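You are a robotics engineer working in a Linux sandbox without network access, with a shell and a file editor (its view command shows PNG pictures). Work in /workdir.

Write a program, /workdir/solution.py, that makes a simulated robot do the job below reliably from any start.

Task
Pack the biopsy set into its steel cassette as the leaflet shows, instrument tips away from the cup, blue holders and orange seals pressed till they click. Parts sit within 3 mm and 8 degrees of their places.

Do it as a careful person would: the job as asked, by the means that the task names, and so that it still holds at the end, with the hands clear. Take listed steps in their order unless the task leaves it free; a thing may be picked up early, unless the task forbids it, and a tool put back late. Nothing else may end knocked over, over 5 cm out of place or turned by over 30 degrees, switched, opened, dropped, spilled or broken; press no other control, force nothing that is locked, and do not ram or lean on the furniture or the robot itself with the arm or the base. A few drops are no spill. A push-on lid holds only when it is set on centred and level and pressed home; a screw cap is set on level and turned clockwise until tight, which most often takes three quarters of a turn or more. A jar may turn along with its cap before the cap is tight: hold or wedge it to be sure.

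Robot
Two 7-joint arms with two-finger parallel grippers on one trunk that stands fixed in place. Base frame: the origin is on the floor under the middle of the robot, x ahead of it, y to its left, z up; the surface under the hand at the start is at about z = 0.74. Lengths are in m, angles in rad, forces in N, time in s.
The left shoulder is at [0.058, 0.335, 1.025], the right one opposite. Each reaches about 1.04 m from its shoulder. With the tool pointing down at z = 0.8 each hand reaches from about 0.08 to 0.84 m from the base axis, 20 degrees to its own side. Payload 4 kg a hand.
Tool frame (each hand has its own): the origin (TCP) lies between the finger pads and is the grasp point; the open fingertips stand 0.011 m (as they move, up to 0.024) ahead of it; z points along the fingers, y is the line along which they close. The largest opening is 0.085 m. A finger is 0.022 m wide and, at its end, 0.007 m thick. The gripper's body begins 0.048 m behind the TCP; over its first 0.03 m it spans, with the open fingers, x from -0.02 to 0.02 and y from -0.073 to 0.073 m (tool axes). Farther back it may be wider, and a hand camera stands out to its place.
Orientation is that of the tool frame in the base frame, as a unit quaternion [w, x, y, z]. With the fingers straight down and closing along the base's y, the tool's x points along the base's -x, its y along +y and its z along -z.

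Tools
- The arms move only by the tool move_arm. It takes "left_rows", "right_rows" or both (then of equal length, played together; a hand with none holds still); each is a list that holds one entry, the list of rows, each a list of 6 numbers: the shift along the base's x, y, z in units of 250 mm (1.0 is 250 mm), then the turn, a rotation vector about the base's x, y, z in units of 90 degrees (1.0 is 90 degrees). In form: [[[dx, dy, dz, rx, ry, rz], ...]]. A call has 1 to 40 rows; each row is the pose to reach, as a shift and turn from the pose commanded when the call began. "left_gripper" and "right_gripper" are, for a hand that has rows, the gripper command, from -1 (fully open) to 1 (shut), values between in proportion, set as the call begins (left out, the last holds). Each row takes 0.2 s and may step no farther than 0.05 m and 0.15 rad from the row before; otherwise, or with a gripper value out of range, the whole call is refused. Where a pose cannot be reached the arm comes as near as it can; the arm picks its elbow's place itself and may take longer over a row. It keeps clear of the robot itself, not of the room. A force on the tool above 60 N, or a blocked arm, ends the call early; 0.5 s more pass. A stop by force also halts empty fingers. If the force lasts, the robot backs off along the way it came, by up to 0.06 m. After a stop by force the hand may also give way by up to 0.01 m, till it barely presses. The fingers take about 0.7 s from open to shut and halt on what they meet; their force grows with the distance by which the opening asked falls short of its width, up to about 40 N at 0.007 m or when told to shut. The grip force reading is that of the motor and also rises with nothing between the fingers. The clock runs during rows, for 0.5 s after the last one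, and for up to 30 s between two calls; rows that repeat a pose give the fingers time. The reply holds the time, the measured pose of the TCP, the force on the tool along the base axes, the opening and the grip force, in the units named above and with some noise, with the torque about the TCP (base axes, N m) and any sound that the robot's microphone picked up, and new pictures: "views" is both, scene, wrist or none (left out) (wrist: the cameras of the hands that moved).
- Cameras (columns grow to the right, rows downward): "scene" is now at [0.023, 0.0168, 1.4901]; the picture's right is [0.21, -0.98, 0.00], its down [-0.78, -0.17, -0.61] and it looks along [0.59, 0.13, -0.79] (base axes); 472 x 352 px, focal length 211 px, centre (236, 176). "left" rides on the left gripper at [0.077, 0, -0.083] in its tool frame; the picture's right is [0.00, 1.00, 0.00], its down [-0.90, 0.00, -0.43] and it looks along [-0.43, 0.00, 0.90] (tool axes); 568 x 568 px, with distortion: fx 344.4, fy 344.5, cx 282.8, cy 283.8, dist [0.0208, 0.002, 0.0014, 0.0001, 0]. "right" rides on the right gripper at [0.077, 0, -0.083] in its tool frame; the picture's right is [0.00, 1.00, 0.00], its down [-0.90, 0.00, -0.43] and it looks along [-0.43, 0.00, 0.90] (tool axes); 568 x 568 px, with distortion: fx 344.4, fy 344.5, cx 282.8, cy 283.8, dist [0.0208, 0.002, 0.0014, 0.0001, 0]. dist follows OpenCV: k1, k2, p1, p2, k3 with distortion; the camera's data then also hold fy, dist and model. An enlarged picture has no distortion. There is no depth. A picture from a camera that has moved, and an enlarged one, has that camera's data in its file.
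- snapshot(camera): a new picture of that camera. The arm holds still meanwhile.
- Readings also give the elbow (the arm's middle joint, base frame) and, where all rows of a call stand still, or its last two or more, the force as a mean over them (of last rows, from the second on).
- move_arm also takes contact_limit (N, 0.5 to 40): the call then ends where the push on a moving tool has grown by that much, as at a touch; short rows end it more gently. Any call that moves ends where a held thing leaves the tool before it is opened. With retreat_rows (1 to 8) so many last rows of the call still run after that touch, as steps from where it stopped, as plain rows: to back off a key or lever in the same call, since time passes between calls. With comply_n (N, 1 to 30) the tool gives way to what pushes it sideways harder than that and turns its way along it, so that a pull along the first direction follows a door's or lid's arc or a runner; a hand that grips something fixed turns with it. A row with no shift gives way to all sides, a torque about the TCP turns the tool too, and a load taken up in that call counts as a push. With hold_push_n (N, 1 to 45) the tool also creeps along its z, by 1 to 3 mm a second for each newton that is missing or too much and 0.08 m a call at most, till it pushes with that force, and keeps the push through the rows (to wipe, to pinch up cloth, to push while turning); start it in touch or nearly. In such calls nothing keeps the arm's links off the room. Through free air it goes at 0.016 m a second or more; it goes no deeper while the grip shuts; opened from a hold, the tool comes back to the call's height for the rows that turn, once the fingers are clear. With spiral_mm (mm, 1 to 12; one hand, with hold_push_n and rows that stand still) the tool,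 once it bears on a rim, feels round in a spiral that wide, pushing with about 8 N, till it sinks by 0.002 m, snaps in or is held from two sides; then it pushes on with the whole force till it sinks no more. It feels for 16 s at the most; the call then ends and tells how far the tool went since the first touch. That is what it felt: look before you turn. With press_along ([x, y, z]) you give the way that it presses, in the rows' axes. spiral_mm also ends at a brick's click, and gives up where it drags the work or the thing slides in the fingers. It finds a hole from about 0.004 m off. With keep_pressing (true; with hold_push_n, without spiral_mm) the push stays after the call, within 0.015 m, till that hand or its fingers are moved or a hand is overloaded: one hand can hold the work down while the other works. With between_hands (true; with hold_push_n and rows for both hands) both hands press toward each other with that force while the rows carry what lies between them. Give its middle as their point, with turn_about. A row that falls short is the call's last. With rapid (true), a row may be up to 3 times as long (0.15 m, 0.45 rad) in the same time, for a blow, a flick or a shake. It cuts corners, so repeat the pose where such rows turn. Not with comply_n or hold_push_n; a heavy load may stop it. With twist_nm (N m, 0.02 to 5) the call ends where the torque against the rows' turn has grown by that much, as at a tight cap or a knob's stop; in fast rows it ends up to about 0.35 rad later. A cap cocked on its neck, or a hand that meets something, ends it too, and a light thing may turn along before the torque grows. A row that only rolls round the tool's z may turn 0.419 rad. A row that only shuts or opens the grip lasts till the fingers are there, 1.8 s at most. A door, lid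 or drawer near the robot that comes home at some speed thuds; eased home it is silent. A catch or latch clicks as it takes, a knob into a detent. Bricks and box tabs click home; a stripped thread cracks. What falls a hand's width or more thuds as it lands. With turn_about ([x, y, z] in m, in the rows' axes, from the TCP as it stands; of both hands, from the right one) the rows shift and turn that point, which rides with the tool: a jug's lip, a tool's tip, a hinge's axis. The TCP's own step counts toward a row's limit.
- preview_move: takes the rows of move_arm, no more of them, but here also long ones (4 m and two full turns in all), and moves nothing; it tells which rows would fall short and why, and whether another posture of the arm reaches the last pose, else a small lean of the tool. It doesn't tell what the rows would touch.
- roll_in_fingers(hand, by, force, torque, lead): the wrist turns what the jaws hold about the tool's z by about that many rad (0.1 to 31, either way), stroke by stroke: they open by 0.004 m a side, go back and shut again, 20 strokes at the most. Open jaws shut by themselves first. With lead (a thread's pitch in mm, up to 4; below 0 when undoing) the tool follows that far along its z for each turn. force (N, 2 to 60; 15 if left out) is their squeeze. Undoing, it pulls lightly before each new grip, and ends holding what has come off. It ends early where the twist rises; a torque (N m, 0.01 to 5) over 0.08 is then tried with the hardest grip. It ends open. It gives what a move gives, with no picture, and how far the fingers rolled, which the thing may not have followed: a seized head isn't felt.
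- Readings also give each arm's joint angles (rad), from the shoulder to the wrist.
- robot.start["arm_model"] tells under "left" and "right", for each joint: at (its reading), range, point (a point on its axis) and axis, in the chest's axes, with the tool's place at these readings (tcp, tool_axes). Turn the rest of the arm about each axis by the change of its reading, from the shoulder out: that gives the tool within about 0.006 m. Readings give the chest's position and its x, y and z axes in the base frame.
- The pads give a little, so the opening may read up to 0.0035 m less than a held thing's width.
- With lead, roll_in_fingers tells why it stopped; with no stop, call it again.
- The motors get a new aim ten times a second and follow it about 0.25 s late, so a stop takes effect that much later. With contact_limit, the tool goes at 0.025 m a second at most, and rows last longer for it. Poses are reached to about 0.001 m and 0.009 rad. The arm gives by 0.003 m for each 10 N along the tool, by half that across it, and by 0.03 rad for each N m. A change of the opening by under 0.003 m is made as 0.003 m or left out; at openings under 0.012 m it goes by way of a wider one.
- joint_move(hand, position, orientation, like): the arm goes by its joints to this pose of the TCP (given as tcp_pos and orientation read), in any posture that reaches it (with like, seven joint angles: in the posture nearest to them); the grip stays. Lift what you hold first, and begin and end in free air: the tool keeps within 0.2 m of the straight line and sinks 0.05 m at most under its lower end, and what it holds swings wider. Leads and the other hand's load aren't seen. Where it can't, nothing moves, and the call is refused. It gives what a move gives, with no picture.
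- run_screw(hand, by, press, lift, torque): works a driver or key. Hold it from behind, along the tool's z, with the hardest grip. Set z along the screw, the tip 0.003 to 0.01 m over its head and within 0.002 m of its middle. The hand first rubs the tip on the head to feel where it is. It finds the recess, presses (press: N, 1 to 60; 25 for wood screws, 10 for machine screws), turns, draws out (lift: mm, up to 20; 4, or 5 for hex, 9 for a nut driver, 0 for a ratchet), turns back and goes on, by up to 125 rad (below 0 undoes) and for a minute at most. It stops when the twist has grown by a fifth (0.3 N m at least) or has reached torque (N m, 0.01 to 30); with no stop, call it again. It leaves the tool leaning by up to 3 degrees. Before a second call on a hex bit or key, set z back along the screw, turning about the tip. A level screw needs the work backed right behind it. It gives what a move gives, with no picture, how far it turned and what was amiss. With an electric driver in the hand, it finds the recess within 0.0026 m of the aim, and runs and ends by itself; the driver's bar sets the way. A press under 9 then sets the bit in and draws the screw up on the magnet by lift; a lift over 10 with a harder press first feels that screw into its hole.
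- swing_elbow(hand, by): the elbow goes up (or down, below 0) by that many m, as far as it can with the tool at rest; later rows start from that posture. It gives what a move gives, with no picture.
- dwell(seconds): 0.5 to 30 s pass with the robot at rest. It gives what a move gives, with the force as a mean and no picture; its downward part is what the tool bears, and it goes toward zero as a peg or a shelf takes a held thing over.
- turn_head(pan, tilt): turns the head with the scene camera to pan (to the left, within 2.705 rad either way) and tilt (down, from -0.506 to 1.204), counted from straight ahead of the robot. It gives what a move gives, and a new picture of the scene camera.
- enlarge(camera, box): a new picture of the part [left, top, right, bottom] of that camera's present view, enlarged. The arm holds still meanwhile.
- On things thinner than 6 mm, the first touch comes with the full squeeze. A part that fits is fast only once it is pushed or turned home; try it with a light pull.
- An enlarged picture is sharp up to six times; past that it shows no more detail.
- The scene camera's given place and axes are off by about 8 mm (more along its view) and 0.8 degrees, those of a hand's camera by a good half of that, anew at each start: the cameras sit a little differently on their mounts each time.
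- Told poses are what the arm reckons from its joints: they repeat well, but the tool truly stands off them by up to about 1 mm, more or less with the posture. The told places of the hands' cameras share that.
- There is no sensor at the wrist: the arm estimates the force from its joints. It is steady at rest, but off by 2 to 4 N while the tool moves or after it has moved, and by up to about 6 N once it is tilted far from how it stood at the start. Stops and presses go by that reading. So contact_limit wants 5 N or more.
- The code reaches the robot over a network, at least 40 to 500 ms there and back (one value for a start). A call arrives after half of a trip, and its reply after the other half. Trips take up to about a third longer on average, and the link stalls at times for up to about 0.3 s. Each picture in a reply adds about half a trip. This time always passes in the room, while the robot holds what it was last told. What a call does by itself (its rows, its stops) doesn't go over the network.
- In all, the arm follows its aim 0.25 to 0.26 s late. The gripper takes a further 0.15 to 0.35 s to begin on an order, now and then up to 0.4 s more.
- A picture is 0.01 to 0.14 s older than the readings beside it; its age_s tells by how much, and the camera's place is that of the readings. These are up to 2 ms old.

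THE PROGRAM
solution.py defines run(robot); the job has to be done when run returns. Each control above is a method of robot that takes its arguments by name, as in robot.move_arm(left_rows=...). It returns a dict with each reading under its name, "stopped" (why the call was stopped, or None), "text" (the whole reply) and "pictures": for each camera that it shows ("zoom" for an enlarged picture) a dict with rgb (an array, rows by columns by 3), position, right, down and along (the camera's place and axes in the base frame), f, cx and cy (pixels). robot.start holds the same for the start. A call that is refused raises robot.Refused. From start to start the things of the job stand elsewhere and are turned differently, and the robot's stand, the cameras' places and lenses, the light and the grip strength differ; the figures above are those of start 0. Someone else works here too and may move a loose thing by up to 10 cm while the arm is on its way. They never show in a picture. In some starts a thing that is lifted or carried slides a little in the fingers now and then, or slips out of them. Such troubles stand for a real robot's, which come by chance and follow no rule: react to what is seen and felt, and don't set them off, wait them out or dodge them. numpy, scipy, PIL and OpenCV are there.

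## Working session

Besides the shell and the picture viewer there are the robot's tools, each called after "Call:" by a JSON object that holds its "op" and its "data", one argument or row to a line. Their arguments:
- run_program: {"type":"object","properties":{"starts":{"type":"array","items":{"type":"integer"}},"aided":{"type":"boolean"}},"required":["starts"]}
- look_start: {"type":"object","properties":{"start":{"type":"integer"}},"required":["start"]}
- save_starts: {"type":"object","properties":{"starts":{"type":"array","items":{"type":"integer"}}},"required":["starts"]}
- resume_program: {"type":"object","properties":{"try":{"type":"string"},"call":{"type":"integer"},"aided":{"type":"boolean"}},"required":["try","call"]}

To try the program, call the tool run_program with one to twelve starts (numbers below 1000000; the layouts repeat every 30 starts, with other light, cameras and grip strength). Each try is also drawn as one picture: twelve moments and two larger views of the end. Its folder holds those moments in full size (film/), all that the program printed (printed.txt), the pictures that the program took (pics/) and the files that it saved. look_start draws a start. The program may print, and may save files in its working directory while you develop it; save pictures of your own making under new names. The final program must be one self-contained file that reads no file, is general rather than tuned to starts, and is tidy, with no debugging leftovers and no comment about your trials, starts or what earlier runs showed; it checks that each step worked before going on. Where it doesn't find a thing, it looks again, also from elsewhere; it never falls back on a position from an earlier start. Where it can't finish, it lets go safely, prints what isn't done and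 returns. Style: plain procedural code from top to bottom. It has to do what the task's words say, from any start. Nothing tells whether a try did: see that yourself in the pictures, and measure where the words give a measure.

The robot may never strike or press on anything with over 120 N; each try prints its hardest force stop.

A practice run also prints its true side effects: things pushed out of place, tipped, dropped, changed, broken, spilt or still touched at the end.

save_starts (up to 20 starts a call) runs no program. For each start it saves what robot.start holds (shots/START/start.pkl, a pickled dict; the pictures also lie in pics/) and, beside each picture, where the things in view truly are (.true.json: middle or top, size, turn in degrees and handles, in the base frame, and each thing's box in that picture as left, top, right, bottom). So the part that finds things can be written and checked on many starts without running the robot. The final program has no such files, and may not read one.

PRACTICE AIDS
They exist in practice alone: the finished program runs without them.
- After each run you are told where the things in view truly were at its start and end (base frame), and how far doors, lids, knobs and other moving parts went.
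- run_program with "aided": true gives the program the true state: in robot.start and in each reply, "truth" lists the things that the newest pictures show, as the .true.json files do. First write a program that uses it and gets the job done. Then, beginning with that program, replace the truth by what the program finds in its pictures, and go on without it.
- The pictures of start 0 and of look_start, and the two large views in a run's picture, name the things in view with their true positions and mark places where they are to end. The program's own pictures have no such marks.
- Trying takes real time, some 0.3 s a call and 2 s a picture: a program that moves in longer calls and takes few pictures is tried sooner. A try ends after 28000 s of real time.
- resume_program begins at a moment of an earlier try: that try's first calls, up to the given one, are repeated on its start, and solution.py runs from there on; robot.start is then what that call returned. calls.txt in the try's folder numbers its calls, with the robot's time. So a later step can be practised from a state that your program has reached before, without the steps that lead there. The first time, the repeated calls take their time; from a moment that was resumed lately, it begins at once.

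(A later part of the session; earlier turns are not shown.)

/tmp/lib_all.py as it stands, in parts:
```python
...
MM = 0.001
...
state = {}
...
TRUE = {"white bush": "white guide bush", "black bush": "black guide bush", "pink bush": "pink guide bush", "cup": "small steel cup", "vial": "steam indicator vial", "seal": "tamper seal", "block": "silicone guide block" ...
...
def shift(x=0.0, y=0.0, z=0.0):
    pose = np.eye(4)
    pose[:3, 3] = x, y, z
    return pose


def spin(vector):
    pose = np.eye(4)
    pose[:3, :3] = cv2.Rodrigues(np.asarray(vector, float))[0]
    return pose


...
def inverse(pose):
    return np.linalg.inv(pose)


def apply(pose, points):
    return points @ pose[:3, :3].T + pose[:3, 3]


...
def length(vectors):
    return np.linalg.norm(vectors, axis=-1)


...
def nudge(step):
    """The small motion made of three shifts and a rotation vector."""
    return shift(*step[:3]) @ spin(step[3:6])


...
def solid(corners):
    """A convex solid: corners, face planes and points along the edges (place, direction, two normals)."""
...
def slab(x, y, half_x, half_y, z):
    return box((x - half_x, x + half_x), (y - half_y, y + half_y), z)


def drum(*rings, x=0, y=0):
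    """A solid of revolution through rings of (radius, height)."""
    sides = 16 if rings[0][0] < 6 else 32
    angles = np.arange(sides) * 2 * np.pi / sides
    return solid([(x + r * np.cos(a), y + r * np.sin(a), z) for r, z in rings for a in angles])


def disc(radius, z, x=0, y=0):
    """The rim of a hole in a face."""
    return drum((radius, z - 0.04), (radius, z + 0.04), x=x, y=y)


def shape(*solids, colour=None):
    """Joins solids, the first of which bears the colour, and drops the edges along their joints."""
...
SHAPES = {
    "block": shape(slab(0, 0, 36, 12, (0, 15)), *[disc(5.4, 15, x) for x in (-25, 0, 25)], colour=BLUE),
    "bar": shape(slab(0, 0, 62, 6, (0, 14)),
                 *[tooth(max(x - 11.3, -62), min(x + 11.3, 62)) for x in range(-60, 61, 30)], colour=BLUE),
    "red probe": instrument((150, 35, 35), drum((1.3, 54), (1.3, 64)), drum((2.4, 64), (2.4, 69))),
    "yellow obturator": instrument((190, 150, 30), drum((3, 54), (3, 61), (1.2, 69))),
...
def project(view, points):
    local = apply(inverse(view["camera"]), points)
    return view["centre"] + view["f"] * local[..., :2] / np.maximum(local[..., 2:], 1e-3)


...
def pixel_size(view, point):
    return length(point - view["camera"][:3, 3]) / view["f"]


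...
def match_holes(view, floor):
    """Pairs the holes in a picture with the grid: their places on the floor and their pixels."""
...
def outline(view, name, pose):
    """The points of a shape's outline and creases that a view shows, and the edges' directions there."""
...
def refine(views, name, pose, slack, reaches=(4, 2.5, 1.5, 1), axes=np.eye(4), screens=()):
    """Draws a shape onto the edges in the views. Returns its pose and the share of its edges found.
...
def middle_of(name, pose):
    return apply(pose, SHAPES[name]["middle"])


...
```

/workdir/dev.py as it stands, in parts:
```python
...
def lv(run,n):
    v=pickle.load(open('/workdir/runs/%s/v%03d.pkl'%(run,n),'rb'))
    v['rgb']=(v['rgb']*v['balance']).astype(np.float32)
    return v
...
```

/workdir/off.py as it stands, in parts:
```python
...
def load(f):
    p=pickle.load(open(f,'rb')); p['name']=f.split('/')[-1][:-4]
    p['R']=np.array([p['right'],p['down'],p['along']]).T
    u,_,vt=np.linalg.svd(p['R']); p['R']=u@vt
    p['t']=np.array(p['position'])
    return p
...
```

```bash
cd /workdir && awk '$1>1379 && $1<1440' runs/022_start17/log.txt | sed -e 's/, /,/g' -e 's/  */ /g' | cut -c1-170 | grep -v "^[0-9.]* [0-9]* [lr] " | head -24; echo; awk '$1>270 && $1<345' runs/022_start12/log.txt | sed -e 's/, /,/g' -e 's/  */ /g' | cut -c1-170 | head -60
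```

```text
1379.8 111 photo 128 right
1379.8 111 examine seal 0.87/0 0.87/1 [687.5,-206.1,756.1] [126.6,4.8,-125.7] TRUE est-true [0.0,0.4,-1.0] yaw 93.0 tilt 90 (est 90.4)
1379.8 111 settled [687.2,-205.8,757.2] [126.1,4.7,-126.2] TRUE est-true [-0.2,0.7,0.2] yaw 93.0 tilt 90 (est 90.0)
1379.8 111 stock seal 2.00 [676,-206,757]
1379.8 112 plan seal 4.65 61 | take left g6 2.6 [660,-208,773,2,-52,2] | seat left g6 2.0 [616,-114,818,-30,30,86]
1394.4 112 photo 129 left
1394.4 112 last look seal 0.81 0.73 [-0.3,-2.1,-0.1] [0.0,-0.1,0.2] TRUE est-true [-0.6,-1.4,0.1] yaw 93.0 tilt 90 (est 90.1)
1414.7 112 photo 130 left
1414.7 112 in hand seal 0.67 [-0.9,-0.2,-0.0] [0.1,2.1,-0.1] TRUE est-true [-0.4,-0.2,0.8] yaw -163.0 tilt 176 (est 2.2)
1417.3 112 photo 131 left
1427.4 112 hop 0 [0.1,-0.7,12.3] [-0.7,-0.4,-0.3]
1431.5 112 hop 1 [1.0,0.2,12.4] [-0.7,-0.3,-0.1]
1435.5 112 hop 2 [0.7,-0.2,12.4] [-0.8,-0.4,-0.2]
1439.6 112 hop 3 [-0.0,0.4,12.3] [-0.7,-0.4,-0.3]

 270.6 48 l [359.8,520.2,1030.1] [-1.6,5.2,31.8] err [-0.2,0.2,0.1] F [0.5,-1.2,-0.5] w 0.0274 0.0
 274.1 48 r [661.8,-21.6,802.3] [0.2,-7.8,0.5] err [1.0,0.5,0.3] F [0.7,-1.6,1.9] w 0.0115 32.3
 275.5 48 photo 32 right
 275.5 48 in hand bar 0.69 [0.5,0.2,-0.4] [0.1,-0.2,-0.1] TRUE est-true [1.4,-1.7,-0.8] yaw 91.0 tilt 0 (est 0.5)
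 277.3 48 photo 33 right
 277.3 48 cassette 68 62 [0.63,-1.18,-0.27,-0.07]
 279.7 48 r [661.7,-22.8,791.5] [0.1,-8.3,-0.1] err [0.6,0.3,-0.8] F [0.1,-0.7,1.7] w 0.0115 33.3
 281.0 48 r [660.6,-22.6,792.6] [0.1,-8.3,-0.1] err [-0.1,0.6,-0.1] F [0.0,-0.5,2.1] w 0.0119 33.1
 282.3 48 r [661.2,-23.7,792.1] [-0.3,-8.1,-0.0] err [0.2,-0.2,-0.5] F [-0.7,-0.5,2.6] w 0.0119 33.1
 283.6 48 r [660.8,-22.5,792.4] [-0.3,-8.1,-0.0] err [-0.2,0.6,-0.3] F [-1.1,-0.4,2.3] w 0.0119 33.0
 285.3 48 r [661.7,-22.5,790.8] [-0.1,-7.8,-0.2] err [0.7,0.6,9.1] F [-3.0,-1.6,13.9] w 0.0119 32.7
 285.3 48 hop 0 [0.6,0.6,5.5] [-0.0,0.4,-0.2]
 288.2 48 r [661.5,-23.1,788.1] [-0.3,-7.7,-0.0] err [0.9,0.3,6.4] F [-2.6,-1.2,11.3] w 0.0119 33.2
 288.2 48 hop 1 [0.4,-0.0,2.8] [-0.3,0.5,0.0]
 291.1 48 r [661.4,-23.2,788.0] [-0.3,-8.1,-0.0] err [0.6,0.2,6.3] F [-4.5,-2.4,11.8] w 0.0119 33.0
 291.1 48 hop 2 [0.3,-0.1,2.7] [-0.3,0.0,0.0]
 294.1 48 r [660.5,-22.7,787.8] [-0.3,-8.3,-0.1] err [0.6,0.2,6.1] F [-5.2,-2.6,13.0] w 0.0119 32.6
 294.1 48 hop 3 [-0.6,0.4,2.5] [-0.2,-0.1,-0.1]
 294.1 48 HOPS 3
 295.5 48 r [660.6,-22.7,787.7] [-0.2,-8.6,-0.1] err [2.8,1.1,10.0] F [-1.5,-0.7,13.4] w 0.0119 32.9
 296.9 48 r [660.5,-22.7,787.6] [-0.1,-8.9,-0.2] err [4.1,1.6,13.9] F [-1.7,-1.1,16.9] w 0.0119 32.6
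 298.2 48 r [660.5,-22.7,787.5] [-0.0,-9.3,-0.2] err [5.5,2.1,17.8] F [-1.9,-2.1,22.5] w 0.0119 32.7
 299.4 48 r [660.5,-22.6,787.4] [0.1,-9.4,-0.2] err [6.8,2.8,21.7] F [-0.8,-2.1,27.1] w 0.0119 33.2
 300.7 48 r [660.5,-22.6,787.3] [0.1,-9.8,-0.2] err [8.1,3.5,25.6] F [-1.3,-2.2,32.1] w 0.0119 33.1
 300.7 48 INSERTED bar 2.0 clicks 0
 302.1 48 r [660.4,-22.7,787.4] [0.1,-9.8,-0.2] err [-0.1,-0.1,-0.4] F [-0.3,0.2,2.0] w 0.0119 32.8
 303.4 48 r [660.4,-22.8,787.3] [0.1,-9.8,-0.2] err [-0.1,-0.2,-0.5] F [-0.8,-0.4,1.9] w 0.0158 0.0
 304.9 48 r [660.0,-22.6,832.4] [0.2,-9.8,-0.2] err [-0.4,0.2,0.1] F [-0.6,0.6,1.3] w 0.0158 0.0
 306.6 48 r [654.4,-100.8,874.7] [3.1,-17.7,21.1] err [0.0,0.3,-0.5] F [-1.7,-1.1,1.4] w 0.0853 0.0
 308.1 48 photo 34 right
 310.3 48 r [553.0,-4.4,875.6] [5.1,-17.6,33.2] err [0.5,0.3,0.4] F [0.3,1.0,1.2] w 0.0853 0.1
 311.7 48 photo 35 right
 311.7 48 cassette 74 74 [0.37,0.76,-0.02,0.05]
 311.7 48 cassette 73 71 [0.03,0.58,0.65,-0.02]
 311.7 49 CHECK bar 0.75 [-2.7,0.3,1.7] [-0.0,2.2,0.0] TRUE est-true [-0.1,0.4,-1.3] yaw 90.0 tilt 2 (est 2.2)
 314.4 49 r [673.1,-22.4,824.2] [0.0,-9.6,-0.2] err [1.0,-0.3,-0.8] F [-1.0,-0.9,0.3] w 0.0 26.4
 315.6 49 r [672.7,-22.0,813.2] [0.1,-9.6,-0.1] err [0.6,0.1,-0.8] F [-0.6,0.0,0.9] w 0.0 26.7
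 317.0 49 r [672.7,-21.9,814.6] [0.1,-9.6,-0.1] err [0.9,0.2,0.1] F [-1.0,0.2,0.9] w 0.0 26.6
 318.4 49 r [672.7,-21.9,813.6] [0.1,-9.6,-0.1] err [1.3,0.3,-0.5] F [-1.4,0.1,1.1] w 0.0 26.7
 319.7 49 r [672.6,-21.9,813.8] [0.6,-9.8,-0.7] err [1.5,0.4,-0.5] F [-1.3,0.1,1.4] w 0.0 26.0
 321.8 49 r [671.4,-22.5,802.8] [0.5,-9.8,-0.7] err [0.3,-0.2,6.3] F [-1.6,-1.0,2.8] w 0.0 26.3 stopped in row 6 (right hand): the force on the tool changed by as much as
 323.1 49 r [671.5,-22.4,802.7] [0.6,-9.8,-0.7] err [0.8,0.6,3.9] F [-3.1,-1.6,7.5] w 0.0 24.0
 324.4 49 r [671.5,-22.5,802.7] [0.7,-10.1,-0.6] err [2.2,1.3,7.9] F [-2.6,-1.0,11.5] w 0.0 23.0
 325.7 49 r [671.4,-22.5,802.7] [0.8,-10.3,-0.6] err [3.4,1.9,11.9] F [-2.3,-0.9,16.0] w 0.0 22.5
 327.1 49 r [671.4,-22.6,802.7] [1.0,-10.6,-0.6] err [4.6,2.5,15.9] F [-2.0,-0.6,20.3] w 0.0 23.2
 328.4 49 r [671.3,-22.5,802.7] [0.8,-10.9,-0.6] err [5.7,3.2,19.9] F [-2.2,-0.6,24.3] w 0.0 23.1
 328.4 49 on top 2.7 load 23
 331.3 49 r [672.4,-23.2,802.9] [1.5,-11.9,-0.7] err [13.1,6.1,41.9] F [-1.5,-1.7,3.4] w 0.0 26.0 stops so far: 1 stopped in row 9 (right hand): the arm was blocked; the 
 331.3 49 PRESSED ON TOP bar 2.9 False
 332.8 49 r [671.9,-22.6,842.0] [1.5,-12.1,-0.7] err [-0.5,0.6,-0.9] F [0.2,-0.8,1.4] w 0.0 26.7 stops so far: 1
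 334.2 49 r [672.2,-22.1,824.5] [0.2,-9.8,-0.2] err [0.1,-0.0,-0.5] F [-2.1,-0.1,2.6] w 0.0 27.0 stops so far: 1
 335.5 49 r [672.4,-21.9,813.9] [0.2,-9.8,-0.2] err [0.3,0.2,-0.1] F [-1.5,0.8,1.2] w 0.0 27.1 stops so far: 1
 337.6 49 r [672.4,-22.3,802.6] [0.2,-9.8,-0.2] err [0.3,-0.2,6.5] F [-1.9,0.6,3.6] w 0.0 26.0 stops so far: 1 stopped in row 7 (right hand): the force on the tool change
 338.9 49 r [672.5,-22.3,802.6] [0.3,-9.8,-0.1] err [0.9,0.4,4.0] F [-2.3,1.1,7.7] w 0.0 22.8 stops so far: 1
 340.2 49 r [672.4,-22.2,802.6] [0.5,-10.1,-0.1] err [2.0,1.0,8.0] F [-1.6,-0.3,12.1] w 0.0 23.2 stops so far: 1
 341.5 49 r [672.4,-22.3,802.6] [0.6,-10.1,-0.2] err [3.2,1.7,12.0] F [-3.0,-0.3,16.7] w 0.0 22.5 stops so far: 1
 342.9 49 r [672.4,-22.3,802.5] [0.7,-10.4,-0.2] err [4.5,2.4,15.9] F [-2.7,-0.4,21.5] w 0.0 23.6 stops so far: 1
 344.2 49 r [672.4,-22.3,802.5] [0.8,-10.6,-0.2] err [5.7,3.0,19.9] F [-2.3,-0.7,26.1] w 0.0 23.1 stops so far: 1
 344.2 49 on top 2.5 load 25
```

```bash
cd /workdir && cat > cam1.py <<'E'
from dev import *
import re,dev
dev.note=lambda *a:None
rows=[]
for d in sorted(glob.glob('runs/022*')+glob.glob('runs/020*')):
    R=d[5:]; ph=[]
    for l in open(d+'/log.txt'):
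        m=re.search(r'photo (\d+)',l)
        if m: ph.append(int(m.group(1)))
        m=re.search(r'examine (seal|pink bush|black bush) .*tilt 0 ',l)
        if m:
            name=m.group(1)
            for k,n in enumerate(ph[-2:]):
                v=lv(R,n); state.update(v['state'])
                c=SHAPES[name]['corners']
                for t in state['truth'] or []:
                    if t['name']!=TRUE[name] or t['tilt']: continue
                    pose=shift(*t['centre'][:2],t['foot_top_z'][0])
                    p,q=refine([v],name,pose,(4,4,.01,.01,.01,.01))
                    if q<0.7: continue
                    mid=middle_of(name,pose); cam=v['tool']@state['mount'][v['hand']]
                    a=apply(inverse(cam),mid); b=apply(inverse(cam),middle_of(name,p))
                    rows.append([int(R[9:]),v['hand']=='left',k,*(p-pose)[:2,3]/MM,*a[:2]/a[2],*(b[:2]/b[2]-a[:2]/a[2])*1000,*mid[:2],a[2]])
np.save('/tmp/cam1.npy',rows)
E
python3 cam1.py; python3 - <<'E'
import numpy as np
np.set_printoptions(precision=2,suppress=True,linewidth=150)
r=np.load('/tmp/cam1.npy'); print(len(r))
for h in (0,1):
  for k in (0,1):
    s=r[(r[:,1]==h)&(r[:,2]==k)]; print(h,k,len(s),'mean',s[:,3:5].mean(0),'sd',s[:,3:5].std(0),'img mrad',s[:,7:9].mean(0),s[:,7:9].std(0),'pos',s[:,5:7].mean(0))
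for run in np.unique(r[:,0]):
    s=r[(r[:,0]==run)&(r[:,1]==0)]
    if len(s)<6: continue
    A=np.vstack([np.c_[np.ones(len(s)),0*s[:,0],s[:,5],-s[:,6]],np.c_[0*s[:,0],np.ones(len(s)),s[:,6],s[:,5]]]); y=np.r_[s[:,7],s[:,8]]
    x=np.linalg.lstsq(A,y,rcond=None)[0]; print(int(run),len(s),x,'rms %.1f -> %.1f'%(np.sqrt((y**2).mean()),np.sqrt(((y-A@x)**2).mean())))
E
```

```text
165
0 0 77 mean [0.17 0.02] sd [0.61 0.58] img mrad [-0.15 -0.74] [2.48 2.83] pos [-0.18 -0.12]
0 1 79 mean [ 0.07 -0.15] sd [0.43 0.69] img mrad [0.63 0.03] [2.93 2.76] pos [ 0.24 -0.45]
1 0 4 mean [0.11 0.11] sd [0.39 0.72] img mrad [0.44 0.25] [0.96 4.02] pos [ 0.15 -0.25]
1 1 5 mean [ 0.07 -0.36] sd [0.84 0.62] img mrad [ 1.11 -1.51] [1.09 5.07] pos [-0.09 -0.39]
10 8 [-0.14  0.96 -0.58  2.75] rms 1.4 -> 0.7
13 8 [ 0.4  -1.74  1.39  7.21] rms 3.3 -> 1.2
14 8 [-1.62 -1.61  1.27 -2.88] rms 2.8 -> 1.5
15 7 [-3.58 -2.5   1.29  4.81] rms 3.0 -> 1.0
16 9 [ 2.15  0.3  -1.28  1.47] rms 2.3 -> 1.2
17 7 [-0.71 -1.19  0.16 -2.48] rms 1.9 -> 1.2
18 6 [ 0.36 -0.17  1.92 -0.33] rms 1.1 -> 0.9
19 7 [ 2.49 -0.86  0.44  2.72] rms 2.7 -> 1.2
32 8 [ 1.53  4.57 -0.12  1.44] rms 3.8 -> 1.2
33 12 [ 0.68 -1.52  0.32  5.79] rms 3.0 -> 1.3
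34 6 [ 2.06 -0.67  0.19  4.56] rms 3.0 -> 1.0
35 6 [-1.56  2.25  0.4  -4.71] rms 3.1 -> 1.2
36 12 [-2.81 -3.61 -2.64 -3.14] rms 3.6 -> 1.1
37 8 [-1.46 -3.06 -0.26 -1.5 ] rms 2.6 -> 0.7
38 7 [ 0.17  1.85  0.89 -5.99] rms 2.5 -> 1.1
60 8 [ 1.03 -0.1   1.23 -0.33] rms 1.1 -> 0.7
61 6 [ 2.38 -2.89 -1.15  2.17] rms 3.0 -> 1.0
62 8 [-1.48  6.45  3.09  3.75] rms 4.3 -> 1.2
64 6 [-1.69  0.96  3.28  4.27] rms 2.0 -> 1.3
```

```bash
cd /workdir && cat > cam2.py <<'E'
from dev import *
import re,dev
dev.note=lambda *a:None
def solve(floor,sights):
    spread = np.array([5 * MM] * 3 + [0.01] * 3 + [0.02, 0.02, 5 * MM, 0.1])
    ff=lambda x: floor @ shift(*x[6:9]) @ spin(Z * x[9])
    def misfit(x):
        errors = [(project({**view, "camera": view["told"] @ nudge(x)}, apply(ff(x)@(shift(x[10],x[11])@spin(Z*x[12]) if late else np.eye(4)), holes)) - pixels).ravel()* pixel_size(view, floor[:3, 3]) / MM / np.sqrt(len(holes)) for view, holes, pixels,late in sights]
        return np.concatenate(errors + [0.1 * x / np.r_[spread,0.02,0.02,0.1]])
    return least_squares(misfit, np.zeros(13), loss="soft_l1", f_scale=0.02, x_scale=np.r_[spread,0.02,0.02,0.1]).x
for d in sorted(glob.glob('runs/022*')):
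    R=d[5:]; ph=[]; cal=[]; chk=[]; ex=[]
    for l in open(d+'/log.txt'):
        m=re.search(r'photo (\d+) (\w+)',l)
        if m: ph.append(int(m.group(1))); hand=m.group(2)
        if not ph or hand!='right': continue
        if ' calib ' in l: cal.append(ph[-1])
        if 'CHECK' in l and len(chk)<2: chk+=ph[-2:]
        m=re.search(r'examine (seal|pink bush|black bush) .*tilt 0 ',l)
        if m: ex+=[(m.group(1),n) for n in ph[-2:]]
    if not chk: continue
    V=[lv(R,n) for n in cal+chk]; floor=lv(R,cal[-1]+1)['state']['cassette']; skew=V[-1]['state']['skew']['right']
    S=[]
    for i,v in enumerate(V):
        v['camera']=v['told']@skew; m=match_holes(v,floor)
        if m: S.append((v,*m,i>=len(cal)))
    out=[]
    for sights in ([s for s in S if not s[3]],S):
        x=solve(floor,sights); E=[]
        for name,n in ex:
            v=lv(R,n); v['camera']=v['told']@nudge(x)
            for t in v['state']['truth'] or []:
                if t['name']!=TRUE[name] or t['tilt']: continue
                pose=shift(*t['centre'][:2],t['foot_top_z'][0]); p,q=refine([v],name,pose,(4,4,.01,.01,.01,.01))
                if q>0.7: E.append((p-pose)[:2,3]/MM)
        E=np.array(E); out.append('%s sd %.2f mean %s'%(x[3:6]*1000,np.sqrt(E.var(0).sum()),E.mean(0)))
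    print(R,len(cal),len(S),*out,sep=' | ')
E
python3 cam2.py
```

```text
022_start10 | 6 | 8 | [-2.14  4.58 20.1 ] sd 0.28 mean [-0.18 -0.21] | [-2.08  4.69 18.17] sd 0.21 mean [-0.22 -0.14]
022_start12 | 6 | 8 | [-1.    3.86 -9.26] sd 0.83 mean [-0.11 -0.43] | [-0.94  4.03 -7.55] sd 0.85 mean [-0.11 -0.51]
022_start13 | 6 | 8 | [-2.68 -0.97  4.77] sd 0.65 mean [ 0.41 -0.54] | [-2.62  0.12 -2.75] sd 0.38 mean [ 0.41 -0.27]
022_start14 | 6 | 8 | [-2.09  1.89 -5.11] sd 0.41 mean [0.17 0.66] | [-1.7   1.6  -0.85] sd 0.41 mean [0.24 0.5 ]
022_start15 | 6 | 8 | [-2.31  2.37 -3.26] sd 0.48 mean [0.43 0.62] | [-2.22  3.18 -9.19] sd 0.30 mean [0.44 0.76]
022_start16 | 6 | 8 | [ 1.64  5.26 -0.08] sd 0.44 mean [-0.03 -0.74] | [ 1.8   5.38 -1.47] sd 0.43 mean [-0.05 -0.68]
022_start17 | 6 | 8 | [ 2.02 -4.26 -6.34] sd 0.38 mean [0.19 0.36] | [ 2.02 -4.87 -3.57] sd 0.37 mean [0.17 0.26]
022_start18 | 6 | 8 | [-3.83  5.57  2.71] sd 0.31 mean [ 0.12 -0.03] | [-3.81  5.09  3.59] sd 0.31 mean [ 0.11 -0.07]
022_start19 | 6 | 8 | [1.63 0.16 0.6 ] sd 0.36 mean [ 0.28 -0.74] | [ 1.43  0.7  -1.98] sd 0.33 mean [ 0.26 -0.64]
022_start36 | 6 | 8 | [ 3.49 -1.17  3.5 ] sd 0.44 mean [0.73 0.59] | [ 3.41 -1.76  6.26] sd 0.37 mean [0.73 0.47]
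022_start63 | 6 | 8 | [12.42 -4.31  7.69] sd 0.37 mean [ 0.47 -0.02] | [12.2  -4.9   8.09] sd 0.40 mean [ 0.48 -0.06]
```

```bash
cd /workdir && cat > cup1.py <<'E'
from dev import *
import re,dev
dev.note=lambda *a:None
ims=[]
for d in sorted(glob.glob('runs/022*'))[:11]:
    R=d[5:]; ph=[]
    for l in open(d+'/log.txt'):
        m=re.search(r'photo (\d+)',l)
        if m: ph.append(int(m.group(1)))
        if 'examine cup' in l and len(ims)<8:
            views=[lv(R,n) for n in ph[-2:]]; v=views[1]; state.update(lv(R,ph[-1]+1)['state'])
            pose=[p for p in state['loose'] if p['name']=='cup'][0]['pose']; pose=refine([v],'cup',pose,(3,3,.1,1,1,1))[0]
            c=middle_of('cup',pose); p=project(v,c); r=0.032/pixel_size(v,c); s=200/r
            M=np.array([[s,0,200-s*p[0]],[0,s,200-s*p[1]]])
            im=cv2.warpAffine(np.clip(v['rgb']*1.2,0,255).astype(np.uint8)[:,:,::-1],M,(400,400),flags=cv2.INTER_CUBIC)
            for q in project(v,outline(v,'cup',pose)[0])[::2]: cv2.circle(im,tuple(np.round(M@[*q,1]).astype(int).tolist()),1,(0,255,0),-1)
            cv2.putText(im,R,(3,14),0,0.5,(0,255,255),2); ims.append(im); break
cv2.imwrite('m.png',np.vstack([np.hstack(ims[i:i+4]) for i in range(0,len(ims),4)]))
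E
python3 cup1.py
```

```text
(no output)
```

View /workdir/m.png

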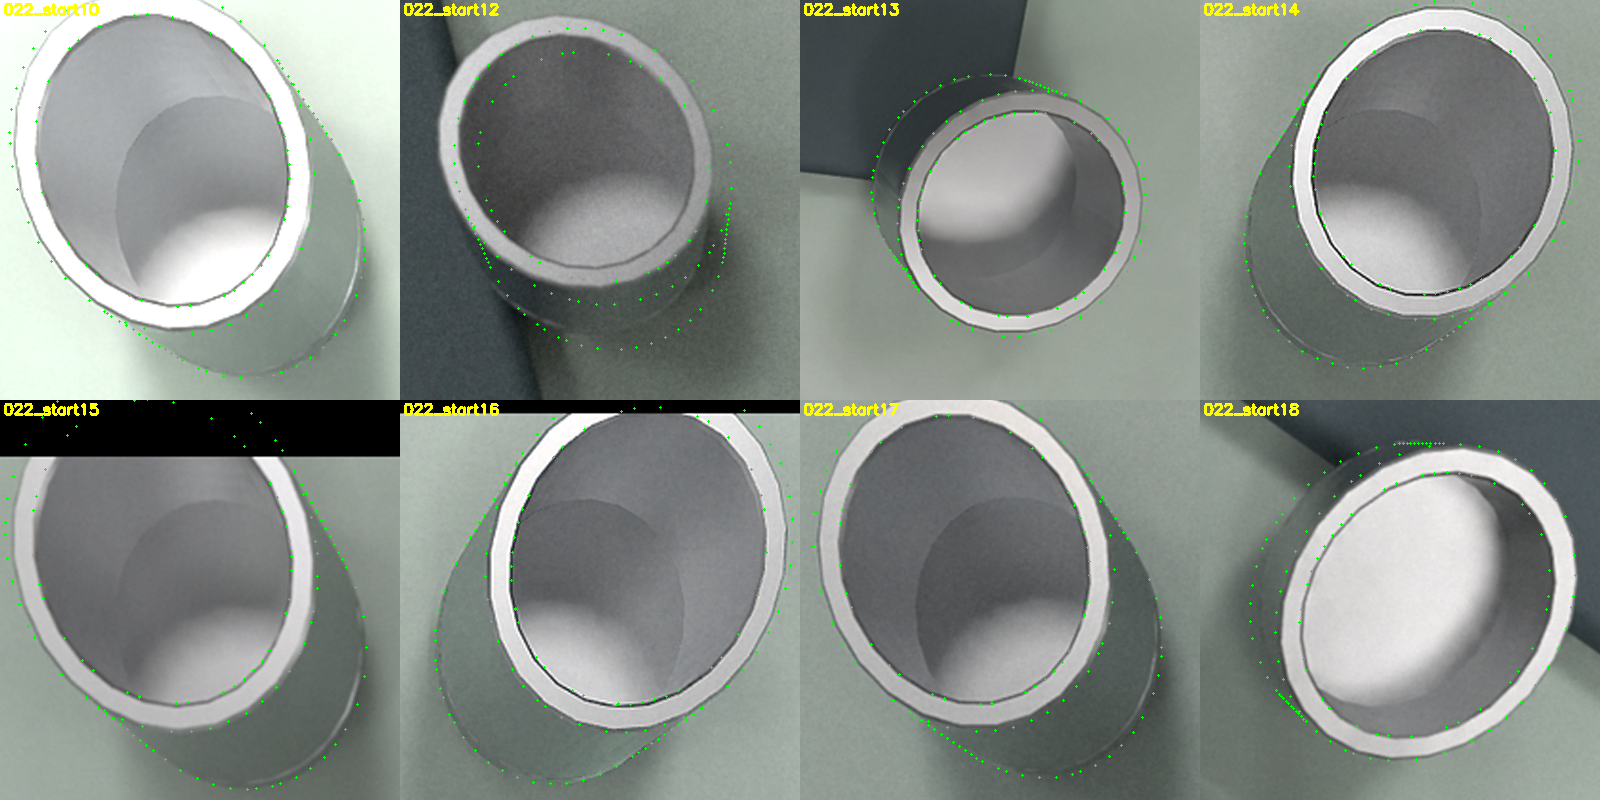

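```bash
cd /workdir && cat > cup2.py <<'E'
from dev import *
import re,dev
dev.note=lambda *a:None
C=[]
for d in sorted(glob.glob('runs/02[02]*')):
    R=d[5:]; ph=[]
    for l in open(d+'/log.txt'):
        m=re.search(r'photo (\d+)',l)
        if m: ph.append(int(m.group(1)))
        if 'examine cup' in l and 'tilt 0 ' in l:
            for n in ph[-2:]+[ph[-1]+1]:
                v=lv(R,n)
                for t in v['state']['truth']:
                    if t['name']==TRUE['cup'] and not t['tilt']: C.append((v,shift(*t['centre'][:2],t['foot_top_z'][0])))
            break
print(len(C), np.mean([refine([v],'cup',p,(2,2,.1,.1,.1,.1),(2.5,1.5,1))[1] for v,p in C]))
for ro in (16.6,17,17.4):
  for ri in (14.4,14.7,15,15.3):
    SHAPES['cup']=shape(drum((18,0),(18,27),(17,28)),disc(ro,28),disc(ri,28),colour=(130,130,130))
    q=[refine([v],'cup',p,(2,2,.1,.1,.1,.1),(2.5,1.5,1))[1] for v,p in C]; print(ro,ri,'%.3f %.2f'%(np.mean(q),np.min(q)))
E
python3 cup2.py
```

```text
60 0.5633218277640129
16.6 14.4 0.416 0.00
16.6 14.7 0.435 0.00
16.6 15 0.448 0.00
16.6 15.3 0.433 0.00
17 14.4 0.503 0.00
17 14.7 0.549 0.00
17 15 0.601 0.00
17 15.3 0.579 0.00
17.4 14.4 0.603 0.00
17.4 14.7 0.654 0.00
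17.4 15 0.717 0.00
17.4 15.3 0.719 0.00
```

```bash
cd /workdir && python3 - <<'E'
s=open('cup2.py').read()
s=s[:s.index('for ro in')]+'''
for ro,ri,body in [(ro,ri,b) for ro in (17.4,17.55,17.7) for ri in (15.15,15.3) for b in (0,1)]:
    SHAPES['cup']=shape(drum((18,0),(18,27.5),(ro,28)) if body else drum((17.8,0),(ro,28)),*[disc(ro,28)]*body,disc(ri,28),colour=(130,130,130))
    q=[refine([v],'cup',p,(2,2,.1,.1,.1,.1),(2.5,1.5,1))[1] for v,p in C]; print(ro,ri,body,'%.3f'%np.mean(q),np.sort(q)[:5])
'''
open('cup3.py','w').write(s)
E
python3 cup3.py
```

```text
60 0.5633218277640129
17.4 15.15 0 0.793 [0.   0.28 0.55 0.72 0.73]
17.4 15.15 1 0.714 [0.   0.26 0.53 0.64 0.66]
17.4 15.3 0 0.772 [0.   0.28 0.57 0.67 0.71]
17.4 15.3 1 0.696 [0.   0.25 0.53 0.63 0.63]
17.55 15.15 0 0.759 [0.   0.27 0.55 0.66 0.68]
17.55 15.15 1 0.685 [0.   0.25 0.53 0.6  0.6 ]
17.55 15.3 0 0.736 [0.   0.26 0.57 0.64 0.66]
17.55 15.3 1 0.668 [0.   0.24 0.55 0.57 0.59]
17.7 15.15 0 0.702 [0.   0.26 0.53 0.59 0.61]
17.7 15.15 1 0.637 [0.   0.23 0.51 0.54 0.54]
17.7 15.3 0 0.682 [0.   0.24 0.55 0.56 0.59]
17.7 15.3 1 0.627 [0.   0.22 0.48 0.54 0.55]
```

```bash
cd /workdir && cat > tune.py <<'E'
from dev import *
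import re,dev
dev.note=lambda *a:None
def collect(name,most=18):
    C=[]
    for d in sorted(glob.glob('runs/02[02]*'))[::-1]:
        R=d[5:]; ph=[]
        for l in open(d+'/log.txt'):
            m=re.search(r'photo (\d+)',l)
            if m: ph.append(int(m.group(1)))
            m=re.search(r'settled .*est-true (\[.*?\])',l)
            if 'examine ' in l: cur=l
            if m and 'examine '+name in cur and length(np.array(eval(m.group(1))))<2 and len(C)<most:
                try: pose=[p for p in lv(R,ph[-1]+1)['state']['loose'] if p['name']==name][0]['pose']
                except Exception: continue
                pose=shift(z=-eval(m.group(1))[2]*MM)@pose
                for n in (ph[-1],ph[-1]+1):
                    v=lv(R,n); del v['state']; p,q=refine([v],name,pose,(2,2,.1,1,1,1))
                    if q>0.4: C.append((v,p))
                break
    return C
def tune(name,make,x,steps=(0.3,0.15)):
    C=collect(name); x=list(x)
    def score(x):
        SHAPES[name]=make(*x); return np.mean([refine([v],name,p,(2,2,.1,.5,.5,1),(1.5,1))[1] for v,p in C])
    base=np.mean([refine([v],name,p,(2,2,.1,.5,.5,1),(1.5,1))[1] for v,p in C]); best=score(x); first=best
    for st in steps:
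        for i in range(len(x)):
            for sg in (1,-1):
                moved=False
                for _ in range(5):
                    y=list(x); y[i]+=sg*st; s=score(y)
                    if s>best+0.002: best,x,moved=s,y,True
                    else: break
                if moved: break
    print(name,len(C),'now %.3f start %.3f best %.3f'%(base,first,best),np.round(x,2).tolist(),flush=True)
W=sys.argv[1:]
if 'cup' in W: tune('cup',lambda a,b,c:shape(drum((a,0),(b,28)),disc(c,28)),(17.8,17.4,15.15))
if 'vial' in W: tune('vial',lambda a,b,c,d,e,f:shape(drum((a,b),(c,32)),drum((d,e),(f,b))),(8,21.5,7.7,7,0,7))
if 'seal' in W: tune('seal',lambda a,b,c,d:shape(drum((a,0),(b,c),(d,17)),disc(d,17),disc(3.7,0)),(8.7,9,15.5,7.5))
if 'bush' in W: tune('pink bush',lambda a,b,c,d:shape(drum((a,b),(a,29)),drum((c,0),(c,b)),disc(d,29)),(6.5,16,5,1.6))
if 'lid' in W: tune('lid',lambda a,b,c,d,e,f,g,h,i:shape(slab(0,0,a,b,(3,c)),slab(0,0,d,e,(0,3)),slab(0,0,f,g,(2.96,3.04)),*[disc(r,3,x) for r in (h,i) for x in (-130,130)]),(30,7,21,118,73,114,69,4.2,8.5))
if 'block' in W: tune('block',lambda a,b,c:shape(slab(0,0,a,b,(0,15)),*[disc(c,15,x) for x in (-25,0,25)]),(36,12,5.4))
if 'ins' in W:
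  tune('purple gauge',lambda a,b,c,d,e,f,g,h,i:shape(drum((a,-b),(c,-d),(c,d),(a,b)),drum((e,-54),(e,54)),drum((f,g),(f,h)),drum((i,h),(i,69))),(6,32.5,7.05,31,3,5,54.5,59.5,1.2))
  tune('green tamper',lambda a,b,c,d,e,f,g,h:shape(drum((a,-b),(c,-d),(c,d),(a,b)),drum((e,-54),(e,54)),drum((f,54),(f,g)),drum((h,g),(h,69))),(6,32.5,7.05,31,3,1.7,65,4.5))
E
(timeout 560 python3 tune.py cup vial seal bush block > /tmp/t1.txt 2>&1 & timeout 560 python3 tune.py lid ins > /tmp/t2.txt 2>&1; wait); cat /tmp/t1.txt /tmp/t2.txt
```

```text
cup 18 now 0.630 start 0.828 best 0.828 [17.8, 17.4, 15.15]
vial 18 now 0.691 start 0.783 best 0.858 [7.7, 21.5, 7.7, 7.0, 0.3, 6.7]
seal 18 now 0.918 start 0.818 best 0.845 [8.85, 9.0, 15.5, 7.5]
Traceback (most recent call last):
  File "/workdir/tune.py", line 41, in <module>
    if 'bush' in W: tune('pink bush',lambda a,b,c,d:shape(drum((a,b),(a,29)),drum((c,0),(c,b)),disc(d,29)),(6.5,16,5,1.6))
                    ~~~~^^^^^^^^^^^^^^^^^^^^^^^^^^^^^^^^^^^^^^^^^^^^^^^^^^^^^^^^^^^^^^^^^^^^^^^^^^^^^^^^^^^^^^^^^^^^^^^^^^
  File "/workdir/tune.py", line 32, in tune
    y=list(x); y[i]+=sg*st; s=score(y)
                              ~~~~~^^^
  File "/workdir/tune.py", line 25, in score
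    SHAPES[name]=make(*x); return np.mean([refine([v],name,p,(2,2,.1,.5,.5,1),(1.5,1))[1] for v,p in C])
                 ~~~~^^^^
  File "/workdir/tune.py", line 41, in <lambda>
    if 'bush' in W: tune('pink bush',lambda a,b,c,d:shape(drum((a,b),(a,29)),drum((c,0),(c,b)),disc(d,29)),(6.5,16,5,1.6))
                                                    ~~~~~^^^^^^^^^^^^^^^^^^^^^^^^^^^^^^^^^^^^^^^^^^^^^^^^^
  File "/tmp/lib_all.py", line 141, in shape
    probe = np.c_[edges[:, 0] + 0.2 * MM * edges[:, normal], np.ones(len(edges))]
                  ~~~~~^^^^^^
IndexError: too many indices for array: array is 1-dimensional, but 2 were indexed
lid 18 now 0.632 start 0.632 best 0.752 [29.4, 6.1, 20.7, 118.3, 73.0, 114.0, 69.0, 4.2, 8.65]
purple gauge 18 now 0.595 start 0.595 best 0.684 [5.4, 32.05, 7.05, 30.4, 3.0, 4.55, 55.25, 59.2, 0.9]
green tamper 19 now 0.595 start 0.595 best 0.680 [4.65, 32.35, 7.05, 30.1, 3.0, 2.0, 65.0, 4.95]
```

```bash
cd /workdir && python3 - <<'E'
s=open('tune.py').read()
s=s[:s.index("if 'cup' in W")]+'''
H=drum((5,-32.3),(7.05,-30.2),(7.05,30.2),(5,32.3))
def tooth2(left,right,c,w,h):
    profile = (left, h), (right, h), (right, 23-c), (right - c, 23), (left + c, 23), (left, 23-c)
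    return solid([(x, y, z) for x, z in profile for y in (-w, w)])
if 'bush' in W: tune('pink bush',lambda a,b,c,d:shape(drum((a,b),(d,29)),drum((c,0),(c,b)),disc(1.6,29)),(6.5,16,5,6.5))
if 'block' in W: tune('block',lambda a,b,c:shape(slab(0,0,a,b,(0,15)),*[disc(c,15,x) for x in (-25,0,25)]),(36,12,5.4))
if 'bar' in W: tune('bar',lambda a,w,t,c,h:shape(slab(0,0,a,w,(0,h)),*[tooth2(max(x - t, -a), min(x + t, a),c,w,h) for x in range(-60, 61, 30)]),(62,6,11.3,3,14))
if 'ins' in W:
  tune('red probe',lambda e,l,f,g,h:shape(H,drum((e,-l),(e,54)),drum((f,54),(f,g)),drum((h,g),(h,69))),(3,54,1.3,64,2.4))
  tune('yellow obturator',lambda e,l,f,g,h:shape(H,drum((e,-l),(e,54)),drum((f,54),(f,g),(h,69))),(3,54,3,61,1.2))
'''
open('tune2.py','w').write(s)
E
(timeout 560 python3 tune2.py bush block bar > /tmp/t1.txt 2>&1 & timeout 560 python3 tune2.py ins > /tmp/t2.txt 2>&1; wait); cat /tmp/t1.txt /tmp/t2.txt
```

```text
pink bush 18 now 0.806 start 0.806 best 0.806 [6.5, 16.0, 5.0, 6.5]
block 18 now 0.883 start 0.883 best 0.902 [35.85, 12.0, 5.55]
bar 18 now 0.855 start 0.855 best 0.866 [62.0, 6.0, 11.3, 3.3, 14.0]
red probe 18 now 0.634 start 0.663 best 0.696 [3.0, 54.0, 0.55, 64.6, 2.4]
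yellow obturator 18 now 0.689 start 0.735 best 0.740 [3.0, 54.0, 3.0, 61.0, 1.5]
```

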